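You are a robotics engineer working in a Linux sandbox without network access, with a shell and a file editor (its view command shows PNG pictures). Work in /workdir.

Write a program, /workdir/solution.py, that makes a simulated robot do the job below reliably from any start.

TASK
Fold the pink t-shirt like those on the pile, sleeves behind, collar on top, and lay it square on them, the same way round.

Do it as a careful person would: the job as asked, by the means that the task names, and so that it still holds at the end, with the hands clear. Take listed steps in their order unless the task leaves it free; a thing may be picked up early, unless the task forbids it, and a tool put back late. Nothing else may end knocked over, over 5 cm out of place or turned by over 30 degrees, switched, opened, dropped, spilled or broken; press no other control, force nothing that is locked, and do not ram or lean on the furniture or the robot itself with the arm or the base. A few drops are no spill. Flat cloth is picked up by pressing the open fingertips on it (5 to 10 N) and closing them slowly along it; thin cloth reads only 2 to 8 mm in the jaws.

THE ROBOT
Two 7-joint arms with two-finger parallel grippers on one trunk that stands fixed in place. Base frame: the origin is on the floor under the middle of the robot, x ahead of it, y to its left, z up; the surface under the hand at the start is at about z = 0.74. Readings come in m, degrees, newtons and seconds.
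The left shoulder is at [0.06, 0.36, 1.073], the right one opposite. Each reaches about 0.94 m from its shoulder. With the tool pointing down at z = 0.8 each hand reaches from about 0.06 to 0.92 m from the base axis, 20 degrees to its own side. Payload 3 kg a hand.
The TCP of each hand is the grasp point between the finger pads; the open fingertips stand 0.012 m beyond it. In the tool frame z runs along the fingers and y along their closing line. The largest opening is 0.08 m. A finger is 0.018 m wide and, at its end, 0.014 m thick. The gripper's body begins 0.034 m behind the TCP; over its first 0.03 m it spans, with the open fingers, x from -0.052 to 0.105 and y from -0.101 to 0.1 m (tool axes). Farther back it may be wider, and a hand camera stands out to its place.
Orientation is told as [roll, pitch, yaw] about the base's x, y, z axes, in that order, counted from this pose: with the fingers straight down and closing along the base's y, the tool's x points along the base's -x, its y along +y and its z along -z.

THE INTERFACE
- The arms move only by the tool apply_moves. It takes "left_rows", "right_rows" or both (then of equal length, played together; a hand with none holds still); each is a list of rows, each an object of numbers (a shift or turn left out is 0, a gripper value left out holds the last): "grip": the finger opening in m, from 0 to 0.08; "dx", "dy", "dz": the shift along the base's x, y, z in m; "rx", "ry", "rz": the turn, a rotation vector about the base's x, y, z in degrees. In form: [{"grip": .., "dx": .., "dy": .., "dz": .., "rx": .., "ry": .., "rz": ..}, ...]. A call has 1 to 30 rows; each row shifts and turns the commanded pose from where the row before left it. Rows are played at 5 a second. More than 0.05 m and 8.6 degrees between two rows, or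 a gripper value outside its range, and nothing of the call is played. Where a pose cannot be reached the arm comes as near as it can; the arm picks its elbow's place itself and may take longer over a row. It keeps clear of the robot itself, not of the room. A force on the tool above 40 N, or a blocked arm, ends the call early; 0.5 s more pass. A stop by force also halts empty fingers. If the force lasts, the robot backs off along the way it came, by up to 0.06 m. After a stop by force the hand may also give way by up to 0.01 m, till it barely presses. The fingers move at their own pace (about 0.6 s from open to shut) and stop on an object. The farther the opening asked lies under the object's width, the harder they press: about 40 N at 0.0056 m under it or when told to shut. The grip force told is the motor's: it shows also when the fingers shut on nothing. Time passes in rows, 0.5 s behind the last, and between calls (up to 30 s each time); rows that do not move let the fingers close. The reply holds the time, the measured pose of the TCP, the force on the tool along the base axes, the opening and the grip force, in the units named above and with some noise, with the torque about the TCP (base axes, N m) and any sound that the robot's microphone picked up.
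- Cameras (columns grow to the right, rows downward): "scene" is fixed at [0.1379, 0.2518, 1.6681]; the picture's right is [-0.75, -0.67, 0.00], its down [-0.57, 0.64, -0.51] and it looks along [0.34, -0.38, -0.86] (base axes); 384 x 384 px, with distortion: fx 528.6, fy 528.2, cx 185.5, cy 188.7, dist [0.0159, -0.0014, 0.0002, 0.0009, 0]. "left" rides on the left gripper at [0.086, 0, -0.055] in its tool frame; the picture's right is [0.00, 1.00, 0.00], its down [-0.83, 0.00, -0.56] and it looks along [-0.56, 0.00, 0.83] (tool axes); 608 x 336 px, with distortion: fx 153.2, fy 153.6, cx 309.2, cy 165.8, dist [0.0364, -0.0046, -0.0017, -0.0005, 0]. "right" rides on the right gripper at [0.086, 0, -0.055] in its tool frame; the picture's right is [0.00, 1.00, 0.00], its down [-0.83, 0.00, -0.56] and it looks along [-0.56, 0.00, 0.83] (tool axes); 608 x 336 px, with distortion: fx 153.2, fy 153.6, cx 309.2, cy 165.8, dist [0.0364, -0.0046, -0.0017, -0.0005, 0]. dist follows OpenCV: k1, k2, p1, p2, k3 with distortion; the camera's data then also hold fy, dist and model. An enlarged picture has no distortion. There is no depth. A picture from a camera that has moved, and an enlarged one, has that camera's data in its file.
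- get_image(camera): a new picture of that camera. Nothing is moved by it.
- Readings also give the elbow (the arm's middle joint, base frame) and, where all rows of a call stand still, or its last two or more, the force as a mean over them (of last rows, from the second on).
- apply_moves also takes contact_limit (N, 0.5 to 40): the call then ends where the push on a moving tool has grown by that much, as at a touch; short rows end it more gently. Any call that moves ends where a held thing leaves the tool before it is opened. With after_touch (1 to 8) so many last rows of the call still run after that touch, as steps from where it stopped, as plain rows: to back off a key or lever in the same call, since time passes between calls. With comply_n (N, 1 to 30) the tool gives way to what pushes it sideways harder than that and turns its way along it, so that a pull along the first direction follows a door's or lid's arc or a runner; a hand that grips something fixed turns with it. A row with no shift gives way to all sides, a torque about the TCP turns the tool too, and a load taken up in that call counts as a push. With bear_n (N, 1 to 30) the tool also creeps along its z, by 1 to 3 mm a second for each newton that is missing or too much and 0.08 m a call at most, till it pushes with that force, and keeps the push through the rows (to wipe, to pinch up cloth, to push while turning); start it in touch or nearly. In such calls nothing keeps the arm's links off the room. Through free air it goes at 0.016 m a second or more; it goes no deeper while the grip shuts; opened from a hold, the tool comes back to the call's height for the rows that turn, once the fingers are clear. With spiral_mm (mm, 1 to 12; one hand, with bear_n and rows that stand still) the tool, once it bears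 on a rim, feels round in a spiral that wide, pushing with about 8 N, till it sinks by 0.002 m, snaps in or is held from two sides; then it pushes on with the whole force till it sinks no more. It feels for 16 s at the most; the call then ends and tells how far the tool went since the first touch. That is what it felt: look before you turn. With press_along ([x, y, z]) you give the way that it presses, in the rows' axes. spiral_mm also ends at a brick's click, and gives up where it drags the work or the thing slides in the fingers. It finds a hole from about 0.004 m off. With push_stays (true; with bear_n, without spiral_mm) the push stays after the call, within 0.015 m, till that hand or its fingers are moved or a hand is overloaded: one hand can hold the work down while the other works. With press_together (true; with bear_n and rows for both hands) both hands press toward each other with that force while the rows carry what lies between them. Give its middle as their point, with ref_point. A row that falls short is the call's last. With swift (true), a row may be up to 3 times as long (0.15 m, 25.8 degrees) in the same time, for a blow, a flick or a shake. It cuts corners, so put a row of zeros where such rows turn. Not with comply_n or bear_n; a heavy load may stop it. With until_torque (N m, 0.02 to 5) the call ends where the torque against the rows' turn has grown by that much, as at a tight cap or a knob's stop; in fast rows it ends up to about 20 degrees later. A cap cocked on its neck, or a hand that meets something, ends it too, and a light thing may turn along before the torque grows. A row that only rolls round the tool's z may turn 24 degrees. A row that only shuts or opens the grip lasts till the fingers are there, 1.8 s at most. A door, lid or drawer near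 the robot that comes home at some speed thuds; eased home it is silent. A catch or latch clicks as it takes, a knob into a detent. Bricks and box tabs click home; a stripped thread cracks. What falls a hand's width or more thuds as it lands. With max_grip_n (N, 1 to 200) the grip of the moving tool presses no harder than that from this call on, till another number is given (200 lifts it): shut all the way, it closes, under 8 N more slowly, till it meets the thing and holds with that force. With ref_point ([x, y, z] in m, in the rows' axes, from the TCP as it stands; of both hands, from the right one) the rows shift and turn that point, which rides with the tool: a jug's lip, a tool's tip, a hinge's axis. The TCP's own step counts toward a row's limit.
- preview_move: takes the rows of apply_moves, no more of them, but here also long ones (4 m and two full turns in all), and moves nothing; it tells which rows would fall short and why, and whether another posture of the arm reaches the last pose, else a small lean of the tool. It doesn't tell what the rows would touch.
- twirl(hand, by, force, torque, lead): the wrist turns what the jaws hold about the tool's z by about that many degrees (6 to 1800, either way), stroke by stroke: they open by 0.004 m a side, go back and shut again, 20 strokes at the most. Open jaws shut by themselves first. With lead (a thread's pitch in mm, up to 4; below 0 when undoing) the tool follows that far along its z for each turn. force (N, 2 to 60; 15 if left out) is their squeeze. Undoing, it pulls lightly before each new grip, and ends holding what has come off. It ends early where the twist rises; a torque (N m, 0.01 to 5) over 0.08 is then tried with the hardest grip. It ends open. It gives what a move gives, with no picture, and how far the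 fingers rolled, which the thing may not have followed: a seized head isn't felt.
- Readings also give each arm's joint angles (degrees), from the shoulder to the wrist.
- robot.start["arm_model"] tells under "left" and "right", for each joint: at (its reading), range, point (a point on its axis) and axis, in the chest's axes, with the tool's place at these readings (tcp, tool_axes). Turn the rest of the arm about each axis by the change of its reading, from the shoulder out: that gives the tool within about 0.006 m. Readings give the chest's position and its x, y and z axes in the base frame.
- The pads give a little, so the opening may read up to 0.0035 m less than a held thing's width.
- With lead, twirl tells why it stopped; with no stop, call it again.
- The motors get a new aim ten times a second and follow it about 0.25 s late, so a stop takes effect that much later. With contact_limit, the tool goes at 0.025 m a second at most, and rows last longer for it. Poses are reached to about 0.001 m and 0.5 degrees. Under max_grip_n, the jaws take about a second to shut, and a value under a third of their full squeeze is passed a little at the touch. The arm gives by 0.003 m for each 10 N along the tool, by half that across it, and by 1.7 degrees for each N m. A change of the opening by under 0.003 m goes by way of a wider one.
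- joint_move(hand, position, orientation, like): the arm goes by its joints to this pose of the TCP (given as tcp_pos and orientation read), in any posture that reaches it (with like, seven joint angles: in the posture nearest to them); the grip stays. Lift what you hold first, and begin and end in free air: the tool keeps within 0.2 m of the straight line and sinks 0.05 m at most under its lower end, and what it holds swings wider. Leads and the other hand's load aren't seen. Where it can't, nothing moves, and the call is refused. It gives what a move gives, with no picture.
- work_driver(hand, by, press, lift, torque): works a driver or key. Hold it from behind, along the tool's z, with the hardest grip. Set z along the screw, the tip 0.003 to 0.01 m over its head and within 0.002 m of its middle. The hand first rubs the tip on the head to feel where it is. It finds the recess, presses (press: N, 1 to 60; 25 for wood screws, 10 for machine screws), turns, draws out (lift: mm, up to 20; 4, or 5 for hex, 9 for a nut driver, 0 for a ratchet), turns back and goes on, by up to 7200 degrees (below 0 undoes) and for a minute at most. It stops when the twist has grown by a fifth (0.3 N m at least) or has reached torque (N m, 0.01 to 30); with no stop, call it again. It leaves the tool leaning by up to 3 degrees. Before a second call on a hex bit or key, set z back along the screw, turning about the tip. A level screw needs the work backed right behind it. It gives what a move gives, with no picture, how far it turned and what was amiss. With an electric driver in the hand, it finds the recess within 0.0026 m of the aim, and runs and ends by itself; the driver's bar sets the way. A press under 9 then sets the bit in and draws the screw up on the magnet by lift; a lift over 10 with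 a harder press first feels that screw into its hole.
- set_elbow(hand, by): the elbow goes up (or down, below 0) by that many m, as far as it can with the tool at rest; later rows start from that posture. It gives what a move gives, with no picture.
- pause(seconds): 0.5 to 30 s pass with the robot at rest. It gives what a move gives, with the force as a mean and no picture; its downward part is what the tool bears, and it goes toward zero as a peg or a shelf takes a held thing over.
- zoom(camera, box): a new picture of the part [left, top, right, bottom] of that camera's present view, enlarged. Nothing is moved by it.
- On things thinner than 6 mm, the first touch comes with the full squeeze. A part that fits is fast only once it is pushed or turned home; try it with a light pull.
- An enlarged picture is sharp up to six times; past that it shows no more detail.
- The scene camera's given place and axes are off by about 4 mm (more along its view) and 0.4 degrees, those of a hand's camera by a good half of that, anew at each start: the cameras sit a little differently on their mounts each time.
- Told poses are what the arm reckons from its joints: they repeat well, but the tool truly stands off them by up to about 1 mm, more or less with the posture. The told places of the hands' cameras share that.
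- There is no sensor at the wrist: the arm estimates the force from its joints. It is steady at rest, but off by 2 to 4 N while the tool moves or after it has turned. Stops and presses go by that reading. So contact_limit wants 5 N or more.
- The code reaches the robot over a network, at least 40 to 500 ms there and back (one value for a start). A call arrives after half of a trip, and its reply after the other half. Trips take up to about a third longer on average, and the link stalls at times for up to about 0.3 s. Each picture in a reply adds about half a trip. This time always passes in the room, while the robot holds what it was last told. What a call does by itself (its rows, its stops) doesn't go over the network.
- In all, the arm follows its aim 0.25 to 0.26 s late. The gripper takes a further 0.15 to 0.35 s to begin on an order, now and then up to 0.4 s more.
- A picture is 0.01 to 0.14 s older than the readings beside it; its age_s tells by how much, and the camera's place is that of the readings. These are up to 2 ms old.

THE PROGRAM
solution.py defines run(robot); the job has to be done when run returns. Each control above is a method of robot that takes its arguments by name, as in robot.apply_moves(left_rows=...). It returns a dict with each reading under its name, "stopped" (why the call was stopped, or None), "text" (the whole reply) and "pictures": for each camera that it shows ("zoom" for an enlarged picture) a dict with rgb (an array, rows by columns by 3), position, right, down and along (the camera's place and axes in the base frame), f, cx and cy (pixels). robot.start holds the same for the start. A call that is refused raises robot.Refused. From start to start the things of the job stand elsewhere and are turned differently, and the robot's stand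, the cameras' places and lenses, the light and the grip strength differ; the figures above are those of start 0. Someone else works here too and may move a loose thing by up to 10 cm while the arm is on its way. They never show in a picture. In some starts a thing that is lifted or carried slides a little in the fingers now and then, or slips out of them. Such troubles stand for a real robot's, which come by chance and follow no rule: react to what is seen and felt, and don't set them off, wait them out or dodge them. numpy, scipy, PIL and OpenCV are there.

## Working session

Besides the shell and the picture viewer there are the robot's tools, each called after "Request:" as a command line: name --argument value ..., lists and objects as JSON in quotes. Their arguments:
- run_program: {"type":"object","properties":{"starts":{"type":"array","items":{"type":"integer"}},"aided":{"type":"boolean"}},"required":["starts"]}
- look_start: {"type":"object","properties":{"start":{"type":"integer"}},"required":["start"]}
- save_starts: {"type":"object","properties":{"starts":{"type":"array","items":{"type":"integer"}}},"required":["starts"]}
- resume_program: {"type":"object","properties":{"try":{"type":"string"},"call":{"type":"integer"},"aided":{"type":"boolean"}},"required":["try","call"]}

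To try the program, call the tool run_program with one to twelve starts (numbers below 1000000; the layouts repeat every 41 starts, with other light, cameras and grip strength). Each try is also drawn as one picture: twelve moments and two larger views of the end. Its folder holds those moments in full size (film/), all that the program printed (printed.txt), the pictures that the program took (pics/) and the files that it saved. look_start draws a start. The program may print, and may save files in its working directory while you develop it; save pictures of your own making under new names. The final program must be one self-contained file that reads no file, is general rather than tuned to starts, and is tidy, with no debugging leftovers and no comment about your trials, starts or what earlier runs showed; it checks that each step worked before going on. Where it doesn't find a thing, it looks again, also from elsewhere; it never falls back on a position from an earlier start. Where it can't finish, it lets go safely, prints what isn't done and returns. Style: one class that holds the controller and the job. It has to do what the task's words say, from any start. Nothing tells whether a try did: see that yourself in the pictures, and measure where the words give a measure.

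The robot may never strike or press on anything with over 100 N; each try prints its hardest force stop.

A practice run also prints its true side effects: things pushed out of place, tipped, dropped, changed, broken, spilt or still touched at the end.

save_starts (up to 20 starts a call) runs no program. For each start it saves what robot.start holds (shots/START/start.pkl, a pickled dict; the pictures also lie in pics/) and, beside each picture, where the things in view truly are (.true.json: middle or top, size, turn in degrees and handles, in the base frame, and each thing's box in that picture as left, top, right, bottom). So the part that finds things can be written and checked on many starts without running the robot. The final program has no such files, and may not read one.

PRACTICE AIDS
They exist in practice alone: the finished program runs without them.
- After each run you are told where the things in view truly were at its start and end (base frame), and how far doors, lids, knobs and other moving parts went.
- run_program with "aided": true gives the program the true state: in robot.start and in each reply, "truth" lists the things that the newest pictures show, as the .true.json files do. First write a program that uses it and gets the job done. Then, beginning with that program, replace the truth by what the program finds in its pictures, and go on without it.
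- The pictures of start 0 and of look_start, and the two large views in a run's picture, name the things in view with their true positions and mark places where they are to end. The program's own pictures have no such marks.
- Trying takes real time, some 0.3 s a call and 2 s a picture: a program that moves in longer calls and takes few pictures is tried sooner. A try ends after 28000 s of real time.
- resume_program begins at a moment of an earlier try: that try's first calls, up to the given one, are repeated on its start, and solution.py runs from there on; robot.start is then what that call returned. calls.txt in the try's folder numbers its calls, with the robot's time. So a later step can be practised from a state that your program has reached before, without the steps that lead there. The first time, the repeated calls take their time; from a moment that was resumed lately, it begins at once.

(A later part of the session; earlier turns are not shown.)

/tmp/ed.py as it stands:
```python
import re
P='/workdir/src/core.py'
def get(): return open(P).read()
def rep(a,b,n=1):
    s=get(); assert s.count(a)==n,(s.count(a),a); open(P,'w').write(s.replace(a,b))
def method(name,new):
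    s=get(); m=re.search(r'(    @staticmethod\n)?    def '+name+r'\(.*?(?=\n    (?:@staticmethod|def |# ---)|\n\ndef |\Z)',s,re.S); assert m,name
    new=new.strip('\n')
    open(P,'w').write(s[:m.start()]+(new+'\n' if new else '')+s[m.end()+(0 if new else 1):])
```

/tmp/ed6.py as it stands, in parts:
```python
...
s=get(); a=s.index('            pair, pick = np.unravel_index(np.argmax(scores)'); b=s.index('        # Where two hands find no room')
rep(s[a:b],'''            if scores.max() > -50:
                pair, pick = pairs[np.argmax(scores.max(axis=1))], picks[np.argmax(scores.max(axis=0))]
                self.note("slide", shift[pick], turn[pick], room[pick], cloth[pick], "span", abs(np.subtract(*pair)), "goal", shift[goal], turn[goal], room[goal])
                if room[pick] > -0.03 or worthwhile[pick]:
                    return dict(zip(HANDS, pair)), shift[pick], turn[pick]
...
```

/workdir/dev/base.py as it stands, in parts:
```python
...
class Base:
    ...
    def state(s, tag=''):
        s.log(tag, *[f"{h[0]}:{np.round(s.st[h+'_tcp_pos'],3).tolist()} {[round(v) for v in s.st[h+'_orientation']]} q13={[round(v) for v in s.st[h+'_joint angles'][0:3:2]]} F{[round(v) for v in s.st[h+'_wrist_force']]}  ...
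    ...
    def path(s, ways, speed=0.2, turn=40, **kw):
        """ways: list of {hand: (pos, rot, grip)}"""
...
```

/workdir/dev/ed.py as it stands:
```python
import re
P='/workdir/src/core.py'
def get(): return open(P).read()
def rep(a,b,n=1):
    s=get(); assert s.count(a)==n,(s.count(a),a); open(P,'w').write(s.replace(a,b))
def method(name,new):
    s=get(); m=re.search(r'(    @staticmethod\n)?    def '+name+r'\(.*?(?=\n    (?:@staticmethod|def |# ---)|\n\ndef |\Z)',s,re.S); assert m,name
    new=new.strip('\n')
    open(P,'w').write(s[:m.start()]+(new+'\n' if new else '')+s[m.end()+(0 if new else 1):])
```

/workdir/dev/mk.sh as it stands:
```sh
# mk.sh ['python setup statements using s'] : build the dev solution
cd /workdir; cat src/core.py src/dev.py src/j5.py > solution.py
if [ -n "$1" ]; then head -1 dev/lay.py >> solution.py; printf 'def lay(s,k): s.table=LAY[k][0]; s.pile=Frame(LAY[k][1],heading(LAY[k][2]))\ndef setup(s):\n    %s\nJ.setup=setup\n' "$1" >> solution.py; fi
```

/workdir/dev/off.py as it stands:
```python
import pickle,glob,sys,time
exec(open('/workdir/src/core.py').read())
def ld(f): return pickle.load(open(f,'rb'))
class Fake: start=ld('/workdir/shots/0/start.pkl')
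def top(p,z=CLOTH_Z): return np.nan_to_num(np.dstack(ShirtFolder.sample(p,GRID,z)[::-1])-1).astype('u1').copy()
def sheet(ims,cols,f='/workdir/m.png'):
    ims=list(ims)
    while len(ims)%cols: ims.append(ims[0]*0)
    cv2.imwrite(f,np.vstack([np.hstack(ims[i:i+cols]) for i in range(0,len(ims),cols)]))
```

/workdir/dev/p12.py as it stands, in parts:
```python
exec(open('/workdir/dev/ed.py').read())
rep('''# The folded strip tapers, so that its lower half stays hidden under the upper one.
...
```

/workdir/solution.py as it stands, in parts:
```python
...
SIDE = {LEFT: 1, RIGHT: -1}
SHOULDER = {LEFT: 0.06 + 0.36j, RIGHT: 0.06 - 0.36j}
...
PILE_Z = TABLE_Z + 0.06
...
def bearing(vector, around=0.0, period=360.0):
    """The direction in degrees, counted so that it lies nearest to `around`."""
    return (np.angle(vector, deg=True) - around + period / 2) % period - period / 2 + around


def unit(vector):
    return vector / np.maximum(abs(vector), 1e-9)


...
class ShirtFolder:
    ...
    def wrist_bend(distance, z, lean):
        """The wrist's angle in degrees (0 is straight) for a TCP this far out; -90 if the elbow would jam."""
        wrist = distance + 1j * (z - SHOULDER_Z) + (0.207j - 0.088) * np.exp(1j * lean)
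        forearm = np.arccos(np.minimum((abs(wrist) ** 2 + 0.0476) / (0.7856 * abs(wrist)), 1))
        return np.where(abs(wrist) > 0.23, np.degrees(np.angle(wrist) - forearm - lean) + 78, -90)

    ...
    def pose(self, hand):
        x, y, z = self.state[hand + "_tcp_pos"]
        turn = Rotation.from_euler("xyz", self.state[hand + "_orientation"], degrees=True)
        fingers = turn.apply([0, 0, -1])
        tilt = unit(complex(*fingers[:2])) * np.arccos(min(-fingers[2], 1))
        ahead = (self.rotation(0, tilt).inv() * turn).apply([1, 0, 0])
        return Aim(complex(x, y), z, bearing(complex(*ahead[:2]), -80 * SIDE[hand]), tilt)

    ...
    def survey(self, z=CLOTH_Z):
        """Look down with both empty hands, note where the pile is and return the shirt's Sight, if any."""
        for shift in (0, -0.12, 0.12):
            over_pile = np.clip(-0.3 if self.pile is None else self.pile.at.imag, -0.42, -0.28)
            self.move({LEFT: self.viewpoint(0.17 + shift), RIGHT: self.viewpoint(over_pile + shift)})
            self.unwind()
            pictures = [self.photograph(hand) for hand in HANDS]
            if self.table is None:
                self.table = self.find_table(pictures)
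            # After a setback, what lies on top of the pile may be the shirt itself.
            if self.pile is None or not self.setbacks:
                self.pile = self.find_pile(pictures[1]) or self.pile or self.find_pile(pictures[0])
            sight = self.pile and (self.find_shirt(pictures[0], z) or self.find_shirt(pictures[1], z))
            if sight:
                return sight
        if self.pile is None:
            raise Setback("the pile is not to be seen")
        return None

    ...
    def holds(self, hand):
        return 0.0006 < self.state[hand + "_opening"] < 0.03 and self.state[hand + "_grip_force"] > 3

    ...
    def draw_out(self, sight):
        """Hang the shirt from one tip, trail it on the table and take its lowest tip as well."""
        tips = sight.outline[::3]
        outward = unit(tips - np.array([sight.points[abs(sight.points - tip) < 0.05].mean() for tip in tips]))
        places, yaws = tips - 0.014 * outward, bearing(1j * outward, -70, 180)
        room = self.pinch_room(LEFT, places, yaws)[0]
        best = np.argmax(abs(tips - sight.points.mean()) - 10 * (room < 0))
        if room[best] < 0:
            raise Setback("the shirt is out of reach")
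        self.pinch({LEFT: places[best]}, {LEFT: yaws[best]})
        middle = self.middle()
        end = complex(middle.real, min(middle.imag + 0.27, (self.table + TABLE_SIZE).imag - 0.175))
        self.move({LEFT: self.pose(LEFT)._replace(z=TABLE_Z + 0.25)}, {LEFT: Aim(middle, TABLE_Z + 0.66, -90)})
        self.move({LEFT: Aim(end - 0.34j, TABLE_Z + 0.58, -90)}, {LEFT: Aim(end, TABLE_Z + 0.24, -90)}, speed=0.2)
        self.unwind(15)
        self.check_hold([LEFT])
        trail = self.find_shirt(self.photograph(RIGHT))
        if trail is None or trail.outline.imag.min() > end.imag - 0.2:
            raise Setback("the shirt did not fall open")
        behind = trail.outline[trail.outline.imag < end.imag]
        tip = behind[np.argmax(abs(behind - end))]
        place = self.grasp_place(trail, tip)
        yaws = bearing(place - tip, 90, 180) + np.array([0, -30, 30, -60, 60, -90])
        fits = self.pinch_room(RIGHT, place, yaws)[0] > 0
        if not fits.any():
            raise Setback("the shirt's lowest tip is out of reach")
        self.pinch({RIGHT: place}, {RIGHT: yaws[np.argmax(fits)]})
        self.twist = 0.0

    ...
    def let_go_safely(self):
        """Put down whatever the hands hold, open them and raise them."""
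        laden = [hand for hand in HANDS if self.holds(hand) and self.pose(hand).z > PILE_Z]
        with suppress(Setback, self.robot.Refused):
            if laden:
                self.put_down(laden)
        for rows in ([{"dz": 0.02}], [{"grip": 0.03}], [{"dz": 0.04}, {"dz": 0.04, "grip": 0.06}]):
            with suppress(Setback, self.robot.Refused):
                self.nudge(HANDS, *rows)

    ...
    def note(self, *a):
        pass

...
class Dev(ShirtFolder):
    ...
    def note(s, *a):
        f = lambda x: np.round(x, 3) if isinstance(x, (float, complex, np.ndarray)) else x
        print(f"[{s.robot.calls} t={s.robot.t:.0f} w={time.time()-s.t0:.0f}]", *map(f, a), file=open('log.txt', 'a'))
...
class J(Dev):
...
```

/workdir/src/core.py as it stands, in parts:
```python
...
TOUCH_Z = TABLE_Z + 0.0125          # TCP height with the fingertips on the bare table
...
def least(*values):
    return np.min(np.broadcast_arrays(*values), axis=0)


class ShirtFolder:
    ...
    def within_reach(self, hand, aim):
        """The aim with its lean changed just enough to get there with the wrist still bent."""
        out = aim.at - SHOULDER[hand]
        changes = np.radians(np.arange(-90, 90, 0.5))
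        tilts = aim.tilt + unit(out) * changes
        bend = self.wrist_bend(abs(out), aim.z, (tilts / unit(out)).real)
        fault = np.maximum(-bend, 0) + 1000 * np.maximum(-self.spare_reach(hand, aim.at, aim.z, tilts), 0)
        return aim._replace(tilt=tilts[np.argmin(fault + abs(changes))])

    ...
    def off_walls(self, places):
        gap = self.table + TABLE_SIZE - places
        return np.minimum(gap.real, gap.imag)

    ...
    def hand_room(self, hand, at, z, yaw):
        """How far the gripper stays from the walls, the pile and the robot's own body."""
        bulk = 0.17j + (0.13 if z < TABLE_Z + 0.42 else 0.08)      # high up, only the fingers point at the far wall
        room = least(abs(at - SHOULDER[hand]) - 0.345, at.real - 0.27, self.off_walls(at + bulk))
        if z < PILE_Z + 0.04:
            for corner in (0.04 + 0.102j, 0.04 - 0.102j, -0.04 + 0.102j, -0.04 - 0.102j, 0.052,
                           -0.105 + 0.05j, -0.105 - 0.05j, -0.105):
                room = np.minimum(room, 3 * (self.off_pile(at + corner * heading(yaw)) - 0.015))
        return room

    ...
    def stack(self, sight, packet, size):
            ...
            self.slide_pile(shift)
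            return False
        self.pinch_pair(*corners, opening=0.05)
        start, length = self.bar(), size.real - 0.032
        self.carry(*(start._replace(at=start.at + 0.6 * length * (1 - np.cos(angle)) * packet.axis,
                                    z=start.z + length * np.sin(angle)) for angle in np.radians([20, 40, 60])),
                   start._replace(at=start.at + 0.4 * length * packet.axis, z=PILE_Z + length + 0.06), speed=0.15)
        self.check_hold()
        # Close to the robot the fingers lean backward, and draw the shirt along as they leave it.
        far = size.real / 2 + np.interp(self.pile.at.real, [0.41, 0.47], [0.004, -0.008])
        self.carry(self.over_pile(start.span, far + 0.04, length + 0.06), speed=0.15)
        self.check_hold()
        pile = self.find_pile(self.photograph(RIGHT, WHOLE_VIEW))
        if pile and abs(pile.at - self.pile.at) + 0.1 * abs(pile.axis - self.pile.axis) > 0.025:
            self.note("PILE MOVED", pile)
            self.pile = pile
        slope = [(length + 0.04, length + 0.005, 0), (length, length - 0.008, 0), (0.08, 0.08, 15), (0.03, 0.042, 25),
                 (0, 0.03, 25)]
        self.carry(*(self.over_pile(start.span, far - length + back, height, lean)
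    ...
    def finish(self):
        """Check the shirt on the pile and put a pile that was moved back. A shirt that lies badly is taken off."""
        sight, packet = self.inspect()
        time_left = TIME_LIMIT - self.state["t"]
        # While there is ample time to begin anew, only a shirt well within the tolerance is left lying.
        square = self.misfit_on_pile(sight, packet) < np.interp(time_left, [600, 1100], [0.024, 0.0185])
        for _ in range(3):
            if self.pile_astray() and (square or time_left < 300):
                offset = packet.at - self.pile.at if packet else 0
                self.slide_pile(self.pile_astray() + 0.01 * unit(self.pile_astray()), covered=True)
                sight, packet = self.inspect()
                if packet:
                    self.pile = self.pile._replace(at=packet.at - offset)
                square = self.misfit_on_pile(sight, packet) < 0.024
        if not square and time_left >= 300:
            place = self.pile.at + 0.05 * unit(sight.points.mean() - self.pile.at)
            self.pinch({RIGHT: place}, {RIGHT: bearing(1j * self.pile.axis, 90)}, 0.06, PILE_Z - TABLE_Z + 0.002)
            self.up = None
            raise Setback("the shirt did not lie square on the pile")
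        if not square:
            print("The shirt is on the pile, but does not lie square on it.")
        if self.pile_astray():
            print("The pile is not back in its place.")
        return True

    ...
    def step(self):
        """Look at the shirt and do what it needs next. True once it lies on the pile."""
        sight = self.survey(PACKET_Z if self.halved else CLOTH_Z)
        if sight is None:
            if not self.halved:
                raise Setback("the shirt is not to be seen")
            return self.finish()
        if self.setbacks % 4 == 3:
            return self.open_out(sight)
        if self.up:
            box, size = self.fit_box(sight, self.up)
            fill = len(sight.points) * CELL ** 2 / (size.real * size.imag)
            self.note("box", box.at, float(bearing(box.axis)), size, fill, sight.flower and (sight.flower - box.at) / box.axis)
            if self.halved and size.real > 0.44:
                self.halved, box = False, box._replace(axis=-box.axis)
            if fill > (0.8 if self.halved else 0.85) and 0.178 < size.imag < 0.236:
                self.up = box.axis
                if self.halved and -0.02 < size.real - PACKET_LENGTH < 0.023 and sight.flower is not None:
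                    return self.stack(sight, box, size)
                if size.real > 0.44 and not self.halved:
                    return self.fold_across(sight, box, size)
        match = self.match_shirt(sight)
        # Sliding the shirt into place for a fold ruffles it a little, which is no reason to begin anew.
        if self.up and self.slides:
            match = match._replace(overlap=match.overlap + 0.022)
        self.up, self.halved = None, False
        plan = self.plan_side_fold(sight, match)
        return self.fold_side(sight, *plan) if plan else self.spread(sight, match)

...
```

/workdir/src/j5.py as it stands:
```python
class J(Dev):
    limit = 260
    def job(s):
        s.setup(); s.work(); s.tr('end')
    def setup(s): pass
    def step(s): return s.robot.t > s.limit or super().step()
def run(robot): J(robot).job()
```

View /workdir/m.png

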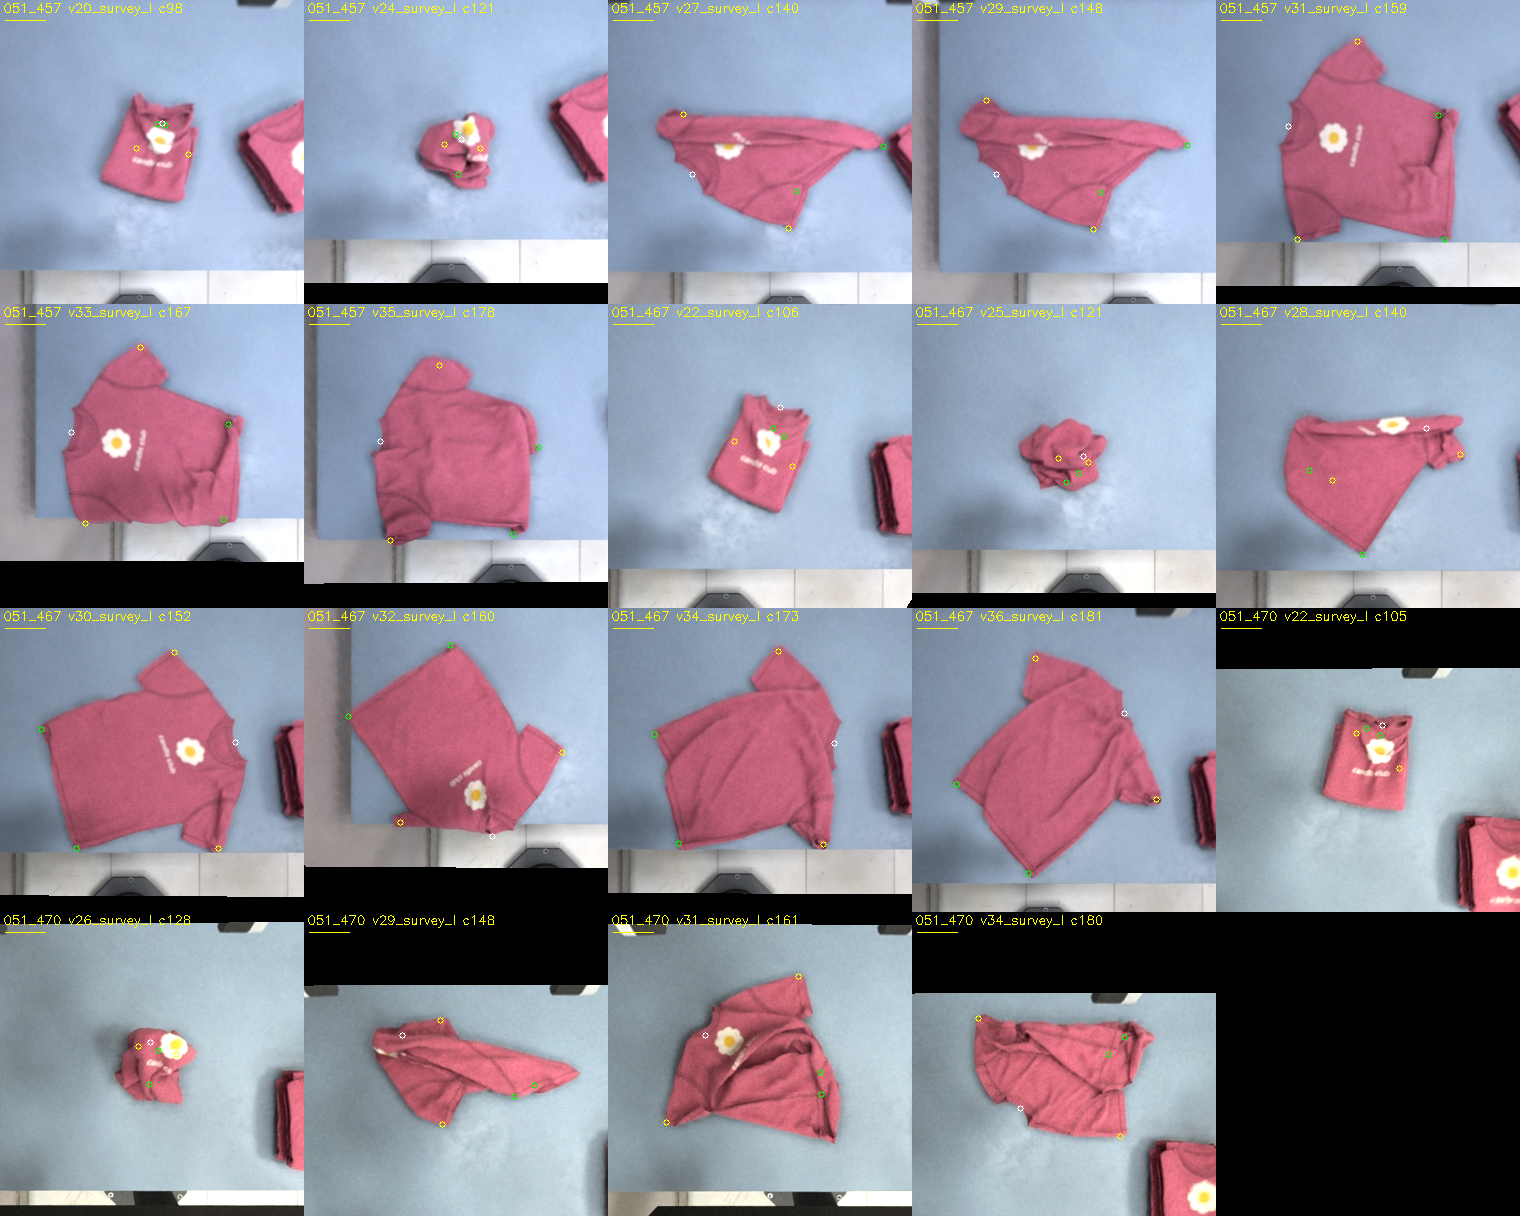

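```bash
cd /workdir && python dev/big.py 5 0.34 0.0011 $(for d in runs/051_*; do ls $d/*check_stack*pkl 2>/dev/null| tail -1; done | sed 's/$/@0.815/'); cp m.png m1.png
python - <<'E' > /tmp/pk.txt
import glob,re
for d in sorted(glob.glob('/workdir/runs/05[01]_*')):
    v=None
    for l in open(d+'/log.txt'):
        m=re.search(r'survey v(\d+)',l)
        if m: v=m[1]
        if '] box' in l and complex(l.split()[6]).real<.3: print(glob.glob(f'{d}/v{v}_*pkl')[0]+'@0.753'); break
E
python dev/big.py 6 0.34 0.0014 $(cat /tmp/pk.txt)
```

```text
(no output)
```

View /workdir/m1.png

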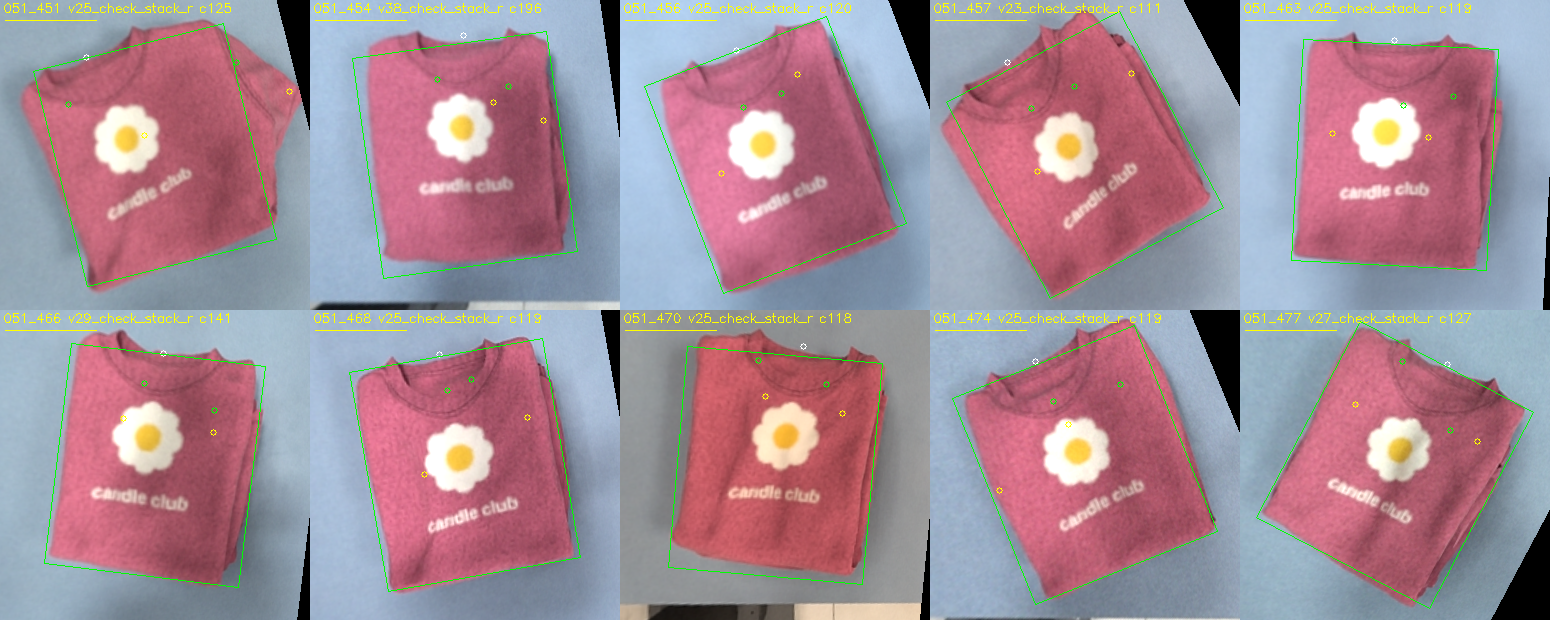

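View /workdir/m.png

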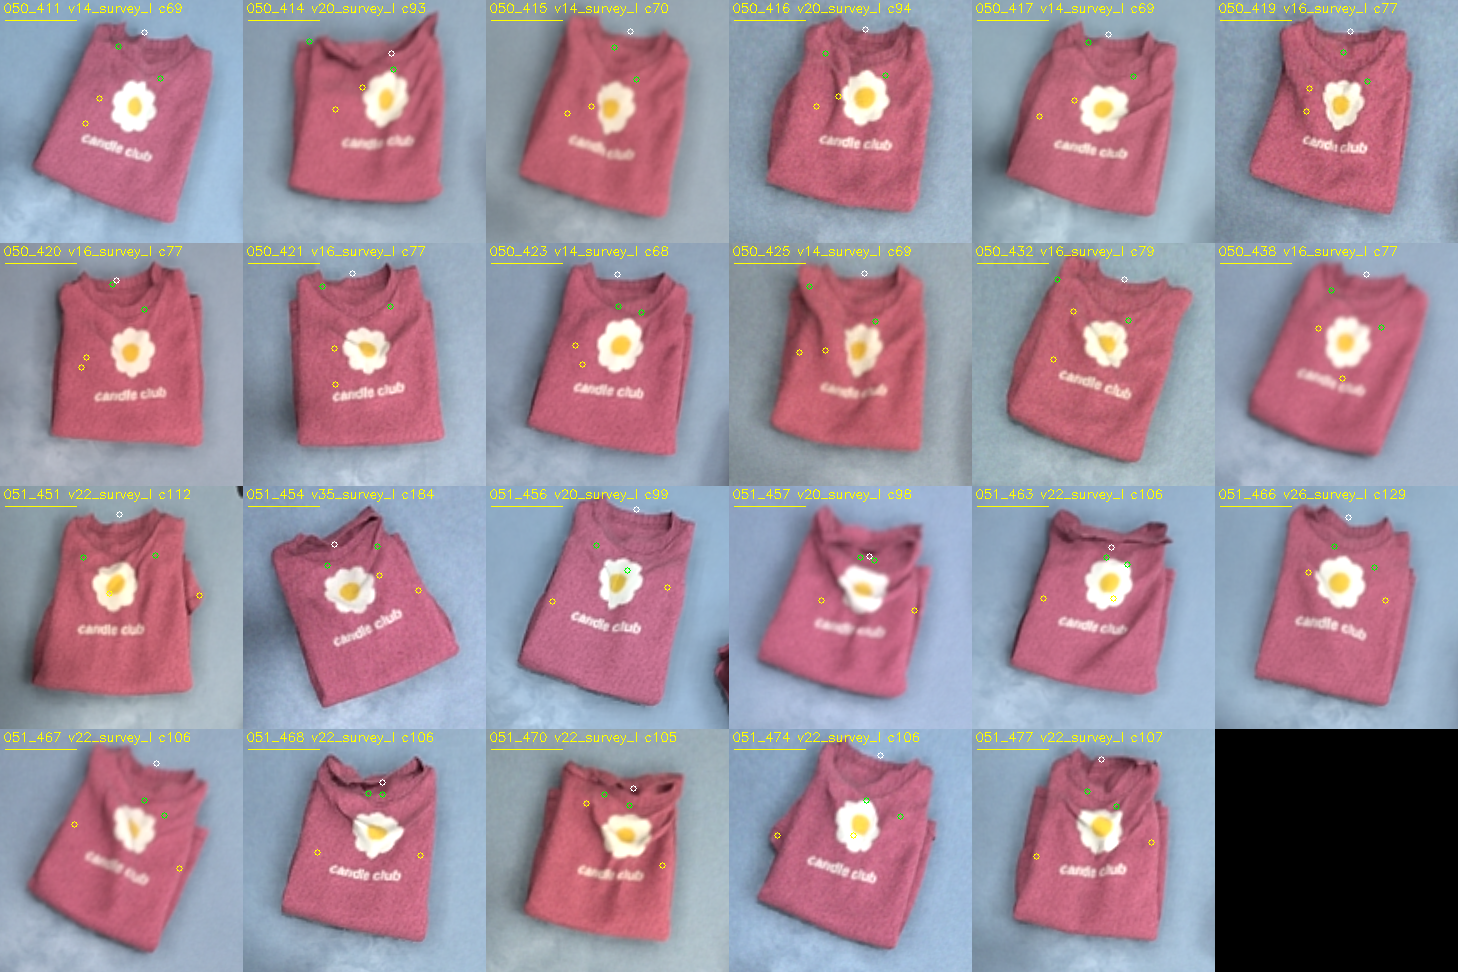

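```bash
cd /workdir && cat > src/j7.py <<'E'
def q(s, tag):
    t = s.state
    print(tag, round(t['t']), *[f"{h[0]}:{np.round(t[h+'_tcp_pos'],3).tolist()} {[round(v) for v in t[h+'_orientation']]} q{[round(v) for v in t[h+'_joint angles']]} e{np.round(t[h+'_elbow'],2).tolist()}".replace(', ', ',').replace('0.','.') for h in HANDS])
def play(s, rows, **o):
    try: return ShirtFolder.play(s, rows, **o)
    finally: q(s, f'{len(rows)}r')
J.play = play
E
bash dev/mk.sh 'lay(s,2); s.up=heading(168); s.limit=250; s.slides=1'; cat src/j7.py >> solution.py
```

```text
(no output)
```

Request:
resume_program --try "051_start453" --call 89 --aided true

```text
start 453: the program ran to its end; ended at 258 s after 10 calls; force stops 0; side effects: none; picture: runs/052_start453/film.png
truly, at the start (base frame, m): pink t-shirt middle [0.449, -0.088, 0.765], its own corners (two of the hem, then the upper outer ends) [[0.365, -0.072, 0.742], [0.441, -0.12, 0.754], [0.446, 0.014, 0.741], [0.42, -0.157, 0.741]], the middle of its top edge [0.531, -0.015, 0.743], 19% lying open; folded pink t-shirt middle [0.475, -0.436, 0.792], turned -83.0 degrees; folded pink t-shirt middle [0.481, -0.437, 0.771], turned -82.0 degrees; folded pink t-shirt middle [0.486, -0.431, 0.75], turned -85.0 degrees
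truly, at the end (base frame, m): pink t-shirt middle [0.484, 0.03, 0.748], its own corners (two of the hem, then the upper outer ends) [[0.717, -0.025, 0.748], [0.713, -0.04, 0.758], [0.352, 0.01, 0.757], [0.383, 0.02, 0.779]], the middle of its top edge [0.272, 0.072, 0.742], 49% lying open
1r 238 l:[.569,.17,1.269] [0,18,0] q[30,13,-15,70,9,115,18] e[.2,.3,1.36] r:[.57,-.42,1.27] [0,18,0] q[-39,8,37,78,-6,114,-3] e[.18,-.39,1.38]
17r 245 l:[.336,.142,.774] [0,0,-102] q[33,14,3,162,-8,4,-58] e[.19,.27,1.36] r:[.286,.006,.772] [0,0,78] q[-75,-28,143,144,53,21,-58] e[.06,-.15,1.32]
1r 247 l:[.338,.142,.757] [0,0,-102] q[34,19,1,160,-15,1,-52] e[.21,.26,1.35] r:[.287,.005,.757] [0,0,78] q[-78,-30,146,143,57,19,-61] e[.06,-.14,1.31]
4r 250 l:[.338,.141,.756] [0,0,-102] q[34,19,1,161,-15,0,-52] e[.21,.26,1.35] r:[.287,.006,.757] [0,0,78] q[-78,-30,146,143,57,19,-62] e[.06,-.14,1.31]
23r 254 l:[.336,.139,.758] [0,0,-102] q[-36,40,56,152,-86,32,-5] e[.29,.44,1.29] r:[.288,.006,.758] [0,0,78] q[-78,-30,146,143,57,19,-62] e[.06,-.14,1.31]
1r 255 l:[.336,.139,.778] [0,0,-102] q[-40,36,61,154,-80,31,-8] e[.27,.44,1.3] r:[.287,.006,.777] [0,0,78] q[-74,-27,142,145,53,21,-58] e[.05,-.15,1.32]
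1r 257 l:[.336,.139,.778] [0,0,-102] q[-40,36,61,154,-80,31,-8] e[.27,.44,1.3] r:[.287,.006,.777] [0,0,78] q[-74,-27,142,145,53,21,-58] e[.05,-.15,1.32]
2r 258 l:[.336,.137,.83] [0,0,-103] q[-56,31,80,159,-66,33,-19] e[.22,.46,1.34] r:[.289,.006,.833] [0,-1,78] q[-62,-18,126,148,37,24,-46] e[.05,-.2,1.36]
```

```bash
cd /workdir && python - <<'E'
exec(open('dev/ed.py').read())
rep('''        laden = [hand for hand in HANDS if self.holds(hand) and self.pose(hand).z > PILE_Z]
''','''        laden = [hand for hand in HANDS if self.holds(hand) and self.pose(hand).z > PILE_Z]
        for hand in HANDS:
            with suppress(self.robot.Refused):
                if self.elbow_aside(hand):
                    self.state = self.robot.set_elbow(hand=hand, by=0.15)
''')
method('unwind','''
    def elbow_aside(self, hand):
        elbow = complex(*self.state[hand + "_elbow"][:2]) - SHOULDER[hand]
        return abs((elbow / unit(self.pose(hand).at - SHOULDER[hand])).imag) > 0.08

    def unwind(self):
        """Bring an arm whose shoulder, elbow or wrist has wandered off back to its upright posture."""
        for hand in HANDS:
            aim, joints = self.pose(hand), self.state[hand + "_joint angles"]
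            if self.elbow_aside(hand) or abs(joints[2]) > 20 or abs(joints[4]) > 70:
                swing = -SIDE[hand] * bearing(aim.at - SHOULDER[hand])
                self.note("unwind", hand, joints)
                self.state = self.robot.joint_move(
                    hand=hand, position=self.state[hand + "_tcp_pos"], orientation=self.state[hand + "_orientation"],
                    like=[swing, 10, 0, 90, 0, 90, SIDE[hand] * aim.yaw + swing])
                self.note("unwound", hand, self.state[hand + "_joint angles"])
''')
rep("self.unwind(15)","self.unwind()")
import sys; sys.path.insert(0,'src'); import core, numpy as np
for d in (.345,.3525,.36,.37,.38,.39,.43): print(d,[round(float(core.ShirtFolder.wrist_bend(d,z,0)),1) for z in (.756,.78,.85,1.0,1.25)])
E
grep -h "unwind" runs/05[01]*/log.txt | sed 's/.*unwind//' | head -20; grep -h "unwind" runs/05[01]*/log.txt | wc -l
bash dev/mk.sh 'lay(s,2); s.up=heading(168); s.limit=262; s.slides=1; s.keep=s.unwind; s.unwind=lambda: s.robot.t>250 and s.keep(); f=s.fold_across; s.fold_across=lambda *a: s.robot.t>250 or f(*a); s.limit=275'; cat src/j7.py >> solution.py
```

```text
0.345 [-0.2, 4.1, 18.7, 50.8, 90.2]
0.3525 [0.6, 4.9, 19.0, 50.4, 89.8]
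0.36 [1.4, 5.6, 19.3, 50.1, 89.4]
0.37 [2.5, 6.5, 19.8, 49.7, 88.9]
0.38 [3.6, 7.5, 20.3, 49.3, 88.5]
0.39 [4.7, 8.5, 20.8, 49.1, 88.1]
0.43 [8.9, 12.3, 23.1, 48.6, 86.9]
 left [54.0, 17.2, -46.3, 69.0, 16.3, 116.6, 12.1]
 left [-36.6, 33.7, 83.5, 69.4, -22.1, 117.8, 40.7]
 right [-32.7, -33.9, 28.2, 131.2, 15.6, 79.5, -112.2]
 left [59.8, 8.1, -45.4, 79.7, 8.7, 104.5, 15.8]
 right [-43.7, -15.0, 45.6, 113.5, 11.0, 77.4, -112.5]
 right [-35.7, 24.2, 54.2, 80.4, -19.5, 84.8, -100.0]
 left [34.3, 6.3, -35.9, 126.5, 5.1, 48.3, -94.8]
 left [-27.2, 1.3, 47.8, 87.3, 0.2, 95.4, 20.7]
 left [58.4, 18.8, -52.8, 69.3, 18.4, 116.8, 10.6]
 right [-9.9, -37.8, 21.0, 135.5, 12.8, 80.6, -70.2]
 left [55.3, 18.0, -48.5, 68.9, 17.2, 116.9, 11.7]
 left [34.8, -13.2, -36.4, 145.4, -11.0, 46.0, -83.2]
 left [58.0, 17.8, -51.5, 70.1, 17.9, 116.1, 11.0]
 right [-20.6, -30.2, 29.0, 128.3, 14.5, 79.3, -101.8]
 left [18.4, -11.6, -23.9, 145.5, -6.6, 45.1, -90.5]
 right [34.4, 8.5, -30.1, 77.0, 6.1, 113.9, 5.3]
 left [40.2, -14.3, -41.8, 145.5, -13.4, 46.2, -81.4]
 right [-54.9, -18.3, 54.9, 113.0, 15.0, 78.1, -115.4]
 right [-40.9, 26.6, 61.6, 81.0, -23.2, 85.6, -98.2]
 right [-55.9, -21.0, 43.0, 118.0, 14.6, 78.4, -105.2]
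27
```

Request:
resume_program --try "051_start453" --call 89 --aided true

```text
start 453: the program ran to its end; ended at 275 s after 17 calls; force stops 0; side effects: none; picture: runs/053_start453/film.png
truly, at the start (base frame, m): pink t-shirt middle [0.449, -0.088, 0.765], its own corners (two of the hem, then the upper outer ends) [[0.365, -0.072, 0.742], [0.441, -0.12, 0.754], [0.446, 0.014, 0.741], [0.42, -0.157, 0.741]], the middle of its top edge [0.531, -0.015, 0.743], 19% lying open; folded pink t-shirt middle [0.475, -0.436, 0.792], turned -83.0 degrees; folded pink t-shirt middle [0.481, -0.437, 0.771], turned -82.0 degrees; folded pink t-shirt middle [0.486, -0.431, 0.75], turned -85.0 degrees
truly, at the end (base frame, m): pink t-shirt middle [0.483, 0.029, 0.748], its own corners (two of the hem, then the upper outer ends) [[0.714, -0.03, 0.748], [0.709, -0.045, 0.758], [0.351, 0.01, 0.757], [0.382, 0.02, 0.779]], the middle of its top edge [0.275, 0.072, 0.742], 49% lying open
1r 238 l:[.569,.17,1.27] [0,18,0] q[30,13,-15,70,9,115,18] e[.2,.3,1.36] r:[.57,-.42,1.27] [0,18,0] q[-39,8,37,78,-6,114,-3] e[.18,-.39,1.38]
17r 245 l:[.336,.143,.774] [0,0,-102] q[31,14,4,162,-12,4,-55] e[.19,.27,1.36] r:[.286,.006,.773] [0,0,78] q[-75,-28,143,144,53,20,-58] e[.06,-.15,1.32]
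1r 247 l:[.338,.143,.757] [0,0,-102] q[34,19,0,161,-14,0,-54] e[.21,.26,1.35] r:[.286,.006,.758] [0,0,78] q[-76,-31,145,143,58,20,-62] e[.05,-.14,1.31]
4r 250 l:[.337,.142,.756] [0,0,-102] q[33,19,2,161,-14,0,-54] e[.21,.26,1.35] r:[.287,.006,.757] [0,0,78] q[-77,-31,145,143,58,20,-62] e[.06,-.14,1.31]
23r 254 l:[.336,.141,.757] [0,0,-103] q[-38,42,57,152,-87,33,-5] e[.29,.46,1.28] r:[.287,.006,.758] [0,0,78] q[-77,-31,145,143,58,20,-62] e[.06,-.14,1.31]
1r 259 l:[.337,.142,.777] [0,0,-103] q[20,14,11,161,-30,5,-42] e[.2,.29,1.36] r:[.286,.006,.777] [0,0,78] q[-92,-22,157,147,35,15,-45] e[.1,-.17,1.34]
1r 261 l:[.337,.142,.777] [0,0,-103] q[20,14,11,161,-30,5,-42] e[.2,.29,1.36] r:[.286,.006,.777] [0,0,78] q[-92,-22,157,147,35,15,-45] e[.1,-.17,1.34]
2r 263 l:[.337,.142,.856] [0,0,-103] q[5,-6,36,165,11,20,-72] e[.09,.31,1.39] r:[.287,.006,.857] [0,0,78] q[-69,-8,130,150,15,25,-31] e[.08,-.25,1.38]
14r 267 l:[.571,.17,1.271] [0,18,0] q[-4,14,27,70,1,114,24] e[.21,.33,1.36] r:[.57,-.42,1.27] [0,18,0] q[-123,-21,100,77,15,115,-21] e[.2,-.3,1.36]
```

```bash
cd /workdir && python - <<'E'
import glob,re
for f in sorted(glob.glob('runs/043*/log.txt')+glob.glob('runs/05[01]*/log.txt')):
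    on=False; stop=''
    for l in open(f):
        m=re.search(r'survey v(\d+)',l)
        if m: v=m[1]; on=False; stop='-'
        if '] skew' in l: on=True
        if 'STOP' in l: stop=re.search(r'\((\w)',l)[1] if 'changed' in l else stop
        if '] pinch' in l and on: print(f[5:-8].replace('start',''),v,stop,re.sub(r' q\[[^]]*\]','',l.split('pinch')[1].strip()).replace('0.','.')); on=False
E
```

```text
043_144 12 r l:[.4271,.0889,.7564] [0,0,-91] F[0,-1,6] o=.0037 r:[.4047,-.0604,.7565] [0,0,89] F[2,2,6] o=.0044
043_145 14 r l:[.5232,.1599,.7574] [0,-4,-106] F[0,0,6] o=.0036 r:[.4652,.0221,.7573] [0,-4,74] F[0,1,6] o=.0048
043_148 14 l l:[.5132,.1519,.7572] [0,-3,-108] F[0,1,7] o=.0069 r:[.46,.0118,.7564] [0,-3,72] F[1,-2,5] o=.0062
043_149 14 r l:[.4492,.1931,.7567] [0,0,-97] F[0,-1,6] o=.0048 r:[.4112,.046,.7569] [0,0,83] F[2,2,7] o=.0046
043_151 14 r l:[.5122,.1479,.7568] [0,-3,-109] F[0,-1,6] o=.008 r:[.4601,.0095,.7564] [0,-3,71] F[-1,1,6] o=.0042
043_217 14 l l:[.3509,.1003,.7565] [0,0,-89] F[-1,1,6] o=.0076 r:[.3289,-.0465,.7564] [0,0,90] F[2,0,6] o=.0062
043_221 14 l l:[.5158,.1642,.7575] [0,-4,-110] F[0,-1,6] o=.0029 r:[.4591,.0265,.7568] [0,-5,70] F[0,0,6] o=.0043
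043_224 12 l l:[.3671,.1889,.7567] [0,-3,-107] F[-1,0,6] o=.0051 r:[.3115,.0547,.7574] [0,-3,73] F[-1,2,6] o=.0078
043_246 14 l l:[.359,.1751,.7565] [0,0,-94] F[2,-1,6] o=.004 r:[.3302,.0269,.7567] [0,0,86] F[0,-1,6] o=.0086
043_248 12 r l:[.3293,.1212,.7569] [0,0,-104] F[-1,0,5] o=.0027 r:[.2758,-.0236,.7563] [0,0,76] F[0,1,6] o=.0041
043_249 12 l l:[.3671,.099,.757] [0,0,-94] F[1,-1,6] o=.003 r:[.3339,-.0536,.7571] [0,0,86] F[1,0,6] o=.0082
043_336 14 r l:[.5233,.0992,.7572] [0,0,-100] F[1,0,7] o=.0037 r:[.4699,-.0455,.7563] [0,0,80] F[1,1,6] o=.0089
050_411 12 l l:[.3399,.1525,.7565] [0,0,-108] F[-1,-1,6] o=.0084 r:[.2814,.0153,.7565] [0,0,72] F[1,0,6] o=.0046
050_414 18 l l:[.4978,.1515,.7565] [0,0,-99] F[-1,-2,5] o=.0027 r:[.447,.0002,.756] [0,0,81] F[1,1,4] o=.0043
050_415 12 r l:[.4274,.1916,.7569] [0,-1,-104] F[1,-2,6] o=.0083 r:[.3778,.0427,.7567] [0,-1,76] F[0,2,6] o=.0042
050_416 14 l l:[.5173,.1737,.757] [0,-2,-99] F[1,0,6] o=.0032 r:[.4715,.0302,.7563] [0,-2,81] F[1,-1,6] o=.0077
050_416 18 l l:[.5091,.1956,.7571] [0,-1,-100] F[-1,-1,6] o=.0051 r:[.4741,.0479,.7562] [0,-1,81] F[3,0,5] o=.0053
050_417 12 r l:[.3716,.1903,.7563] [0,-1,-105] F[-1,-1,7] o=.0027 r:[.313,.0481,.757] [0,-1,74] F[1,1,6] o=.0069
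050_419 14 l l:[.4435,.2454,.7572] [0,-4,-101] F[-1,-3,8] o=.0078 r:[.3926,.0989,.7566] [-1,-4,79] F[0,-2,7] o=.0082
050_420 14 r l:[.3569,.0985,.7572] [0,0,-93] F[0,-1,2] o=.0022 r:[.3258,-.0536,.7563] [0,0,87] F[0,0,6] o=.0043
050_421 14 r l:[.3445,.1562,.7564] [0,0,-88] F[-1,1,7] o=.0022 r:[.3334,.006,.7566] [0,0,91] F[0,1,6] o=.0047
050_423 12 r l:[.367,.1202,.7565] [0,0,-102] F[1,0,6] o=.0023 r:[.3202,-.0222,.7561] [0,0,78] F[3,-1,6] o=.0039
050_423 42 l l:[.4103,.1927,.7567] [0,-2,-109] F[0,0,6] o=.0023 r:[.3612,.0549,.7561] [0,-2,71] F[1,0,6] o=.0078
050_425 12 l l:[.4642,.2093,.7567] [0,-2,-99] F[1,-1,6] o=.0058 r:[.4195,.0623,.757] [0,-2,81] F[0,2,5] o=.0053
050_432 14 l l:[.5221,.1966,.7565] [0,-3,-103] F[-2,0,6] o=.0065 r:[.4744,.0506,.7563] [0,-3,77] F[0,1,5] o=.0031
050_438 14 l l:[.5166,.1486,.7572] [0,-3,-107] F[1,5,5] o=.003 r:[.4634,.0105,.7574] [0,-3,72] F[-1,0,5] o=.0049
051_451 20 r l:[.3521,.1767,.7564] [0,0,-93] F[0,-1,6] o=.0069 r:[.339,.0304,.7568] [0,0,87] F[2,1,6] o=.0083
051_453 18 r l:[.3373,.1417,.7561] [0,0,-102] F[0,0,5] o=.005 r:[.2874,.0053,.7569] [0,0,78] F[1,0,5] o=.008
051_454 33 l l:[.3202,.0347,.7573] [0,-1,-68] F[0,-1,6] o=.0074 r:[.3674,-.0976,.7567] [0,-1,112] F[0,0,6] o=.0076
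051_456 18 l l:[.4143,.1245,.757] [0,-1,-104] F[0,1,4] o=.0056 r:[.3653,-.0095,.7564] [0,-2,76] F[-1,-1,6] o=.0055
051_457 18 r l:[.5237,.1803,.7571] [-1,-6,-104] F[0,0,6] o=.0043 r:[.4689,.0503,.7565] [-1,-6,76] F[-1,0,7] o=.0047
051_463 20 r l:[.4115,.1145,.7564] [0,0,-104] F[-1,0,6] o=.0026 r:[.3562,-.0182,.7567] [0,0,76] F[-2,0,5] o=.0046
051_466 24 r l:[.469,.2074,.7566] [0,-3,-102] F[-2,1,8] o=.0053 r:[.4306,.0667,.7562] [0,-3,79] F[1,0,4] o=.0035
051_467 20 l l:[.5201,.1447,.7575] [-1,-6,-108] F[-2,-2,5] o=.0081 r:[.4559,.0173,.7569] [-1,-6,72] F[1,-1,6] o=.0038
051_468 20 r l:[.4476,.1808,.7567] [0,-1,-96] F[2,2,6] o=.0039 r:[.4102,.0389,.7573] [0,-1,84] F[1,0,5] o=.0037
051_470 20 r l:[.3625,.1179,.7572] [0,0,-101] F[0,0,6] o=.0032 r:[.312,-.0219,.7564] [0,0,79] F[1,0,6] o=.0046
051_474 20 r l:[.5139,.1811,.7569] [0,-3,-107] F[-1,-1,6] o=.0036 r:[.4737,.0444,.7565] [0,-3,73] F[0,0,6] o=.0048
051_477 20 r l:[.4063,.1965,.7555] [0,-2,-99] F[-1,1,9] o=.004 r:[.3736,.0621,.7569] [0,-2,81] F[-2,0,5] o=.004
```

```bash
cd /workdir && grep -B3 -A1 "hold no cloth" runs/051_start451/log.txt | grep -v " OC " | cut -c1-120; python - <<'E'
exec(open('dev/ed.py').read())
rep("fault = np.maximum(-bend, 0)","fault = np.maximum(3 - bend, 0)")
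rep('''        room = least(abs(at - SHOULDER[hand]) - 0.345, at.real - 0.27, self.off_walls(at + bulk))
''','''        nearest = np.interp(z - TOUCH_Z, [0, 0.02], [0.375, 0.345])  # any nearer to the shoulder, a joint would jam
        room = least(abs(at - SHOULDER[hand]) - nearest, at.real - 0.27, self.off_walls(at + bulk))
''')
rep('''        # Close to the robot the fingers lean backward, and draw the shirt along as they leave it.
        far = size.real / 2 + np.interp(self.pile.at.real, [0.41, 0.47], [0.004, -0.008])
''','''        far = size.real / 2 - 0.014
''')
rep("< 0.023 and sight.flower is not None:","< 0.023 and (sight.flower or not self.setbacks):")
rep("[0.024, 0.0185]","[0.024, 0.021]")
E
bash dev/mk.sh 'lay(s,6); print(s.state["text"]); s.state=s.robot.pause(seconds=0.5); print({k:v for k,v in s.state.items() if "grip" in k or "open" in k}); s.nudge(HANDS,{"grip":0.0}); print({k:v for k,v in s.state.items() if "grip" in k or "open" in k}); s.limit=0'
```

```text
[105 t=282 w=1748] STOP stopped in row 1 (right hand): the force on the tool changed by as much as was asked; the comman
[106 t=288 w=1815] pinch l:[0.3521,0.1767,0.7564] [0,0,-93] q[27,0,-22,1] F[0,-1,6] o=0.0069 r:[0.339,0.0304,0.7568] [0,
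[107 t=293 w=1872] SETBACK the fingers hold no cloth
[113 t=301 w=1928] survey v22 area 0.049 table (0.228-0.612j) pile (0.462-0.25j) 14.0
```

Request:
resume_program --try "050_start416" --call 71 --aided true

```text
start 416: the program ran to its end; ended at 177 s after 2 calls; force stops 0; side effects: class tee is still touched; picture: runs/054_start416/film.png
truly, at the start (base frame, m): pink t-shirt middle [0.636, -0.014, 0.765], its own corners (two of the hem, then the upper outer ends) [[0.55, -0.018, 0.742], [0.635, -0.047, 0.754], [0.61, 0.084, 0.741], [0.623, -0.088, 0.741]], the middle of its top edge [0.699, 0.075, 0.743], 19% lying open; folded pink t-shirt middle [0.704, -0.287, 0.792], turned -62.0 degrees; folded pink t-shirt middle [0.709, -0.292, 0.771], turned -61.0 degrees; folded pink t-shirt middle [0.712, -0.284, 0.75], turned -64.0 degrees
truly, at the end (base frame, m): pink t-shirt middle [0.669, 0.079, 0.748], its own corners (two of the hem, then the upper outer ends) [[0.918, 0.092, 0.768], [0.892, 0.01, 0.75], [0.585, 0.149, 0.747], [0.572, 0.051, 0.758]], the middle of its top edge [0.459, 0.105, 0.749], 49% lying open; folded pink t-shirt middle [0.712, -0.284, 0.75], turned -64.0 degrees; folded pink t-shirt middle [0.704, -0.287, 0.792], turned -62.0 degrees; folded pink t-shirt middle [0.709, -0.292, 0.771], turned -61.0 degrees
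t: 175.1
left_tcp_pos: [0.5174, 0.1737, 0.7568]
left_orientation: [0.0, -2.0, -99.2]
left_wrist_force: [1.0, -0.1, 6.1]
left_mean force: [0.75, 0.36, 5.91]
left_wrist_torque: [-0.01, 0.18, -0.12]
left_opening: 0.0032
left_grip_force: 8.9
left_joint angles: [30.7, 28.8, -6.3, 135.6, 18.4, 15.9, -91.8]
left_elbow: [0.2571, 0.2541, 1.31]
right_tcp_pos: [0.4715, 0.0302, 0.7564]
right_orientation: [-0.4, -1.9, 80.8]
right_wrist_force: [0.8, -1.1, 6.1]
right_mean force: [1.33, -1.48, 5.86]
right_wrist_torque: [0.0, 0.02, -0.23]
right_opening: 0.0077
right_grip_force: 3.1
right_joint angles: [18.0, 38.6, 22.5, 120.7, -32.0, 24.6, -15.6]
right_elbow: [0.2941, -0.2508, 1.2719]
left joints allow a turn about the tool's z of: [170.0, 0.0]
right joints allow a turn about the tool's z of: [130.0, -210.0]
chest position: [-0.0004, 0.0, 1.0729]
chest axes: [[1.0, 0.0, 0.0002], [0.0, 1.0, 0.0001], [-0.0002, -0.0001, 1.0]]
{'left_opening': 0.0032, 'left_grip_force': 8.9, 'right_opening': 0.0077, 'right_grip_force': 3.1}
{'left_opening': 0.0032, 'left_grip_force': 8.7, 'right_opening': 0.0077, 'right_grip_force': 3.3}
```

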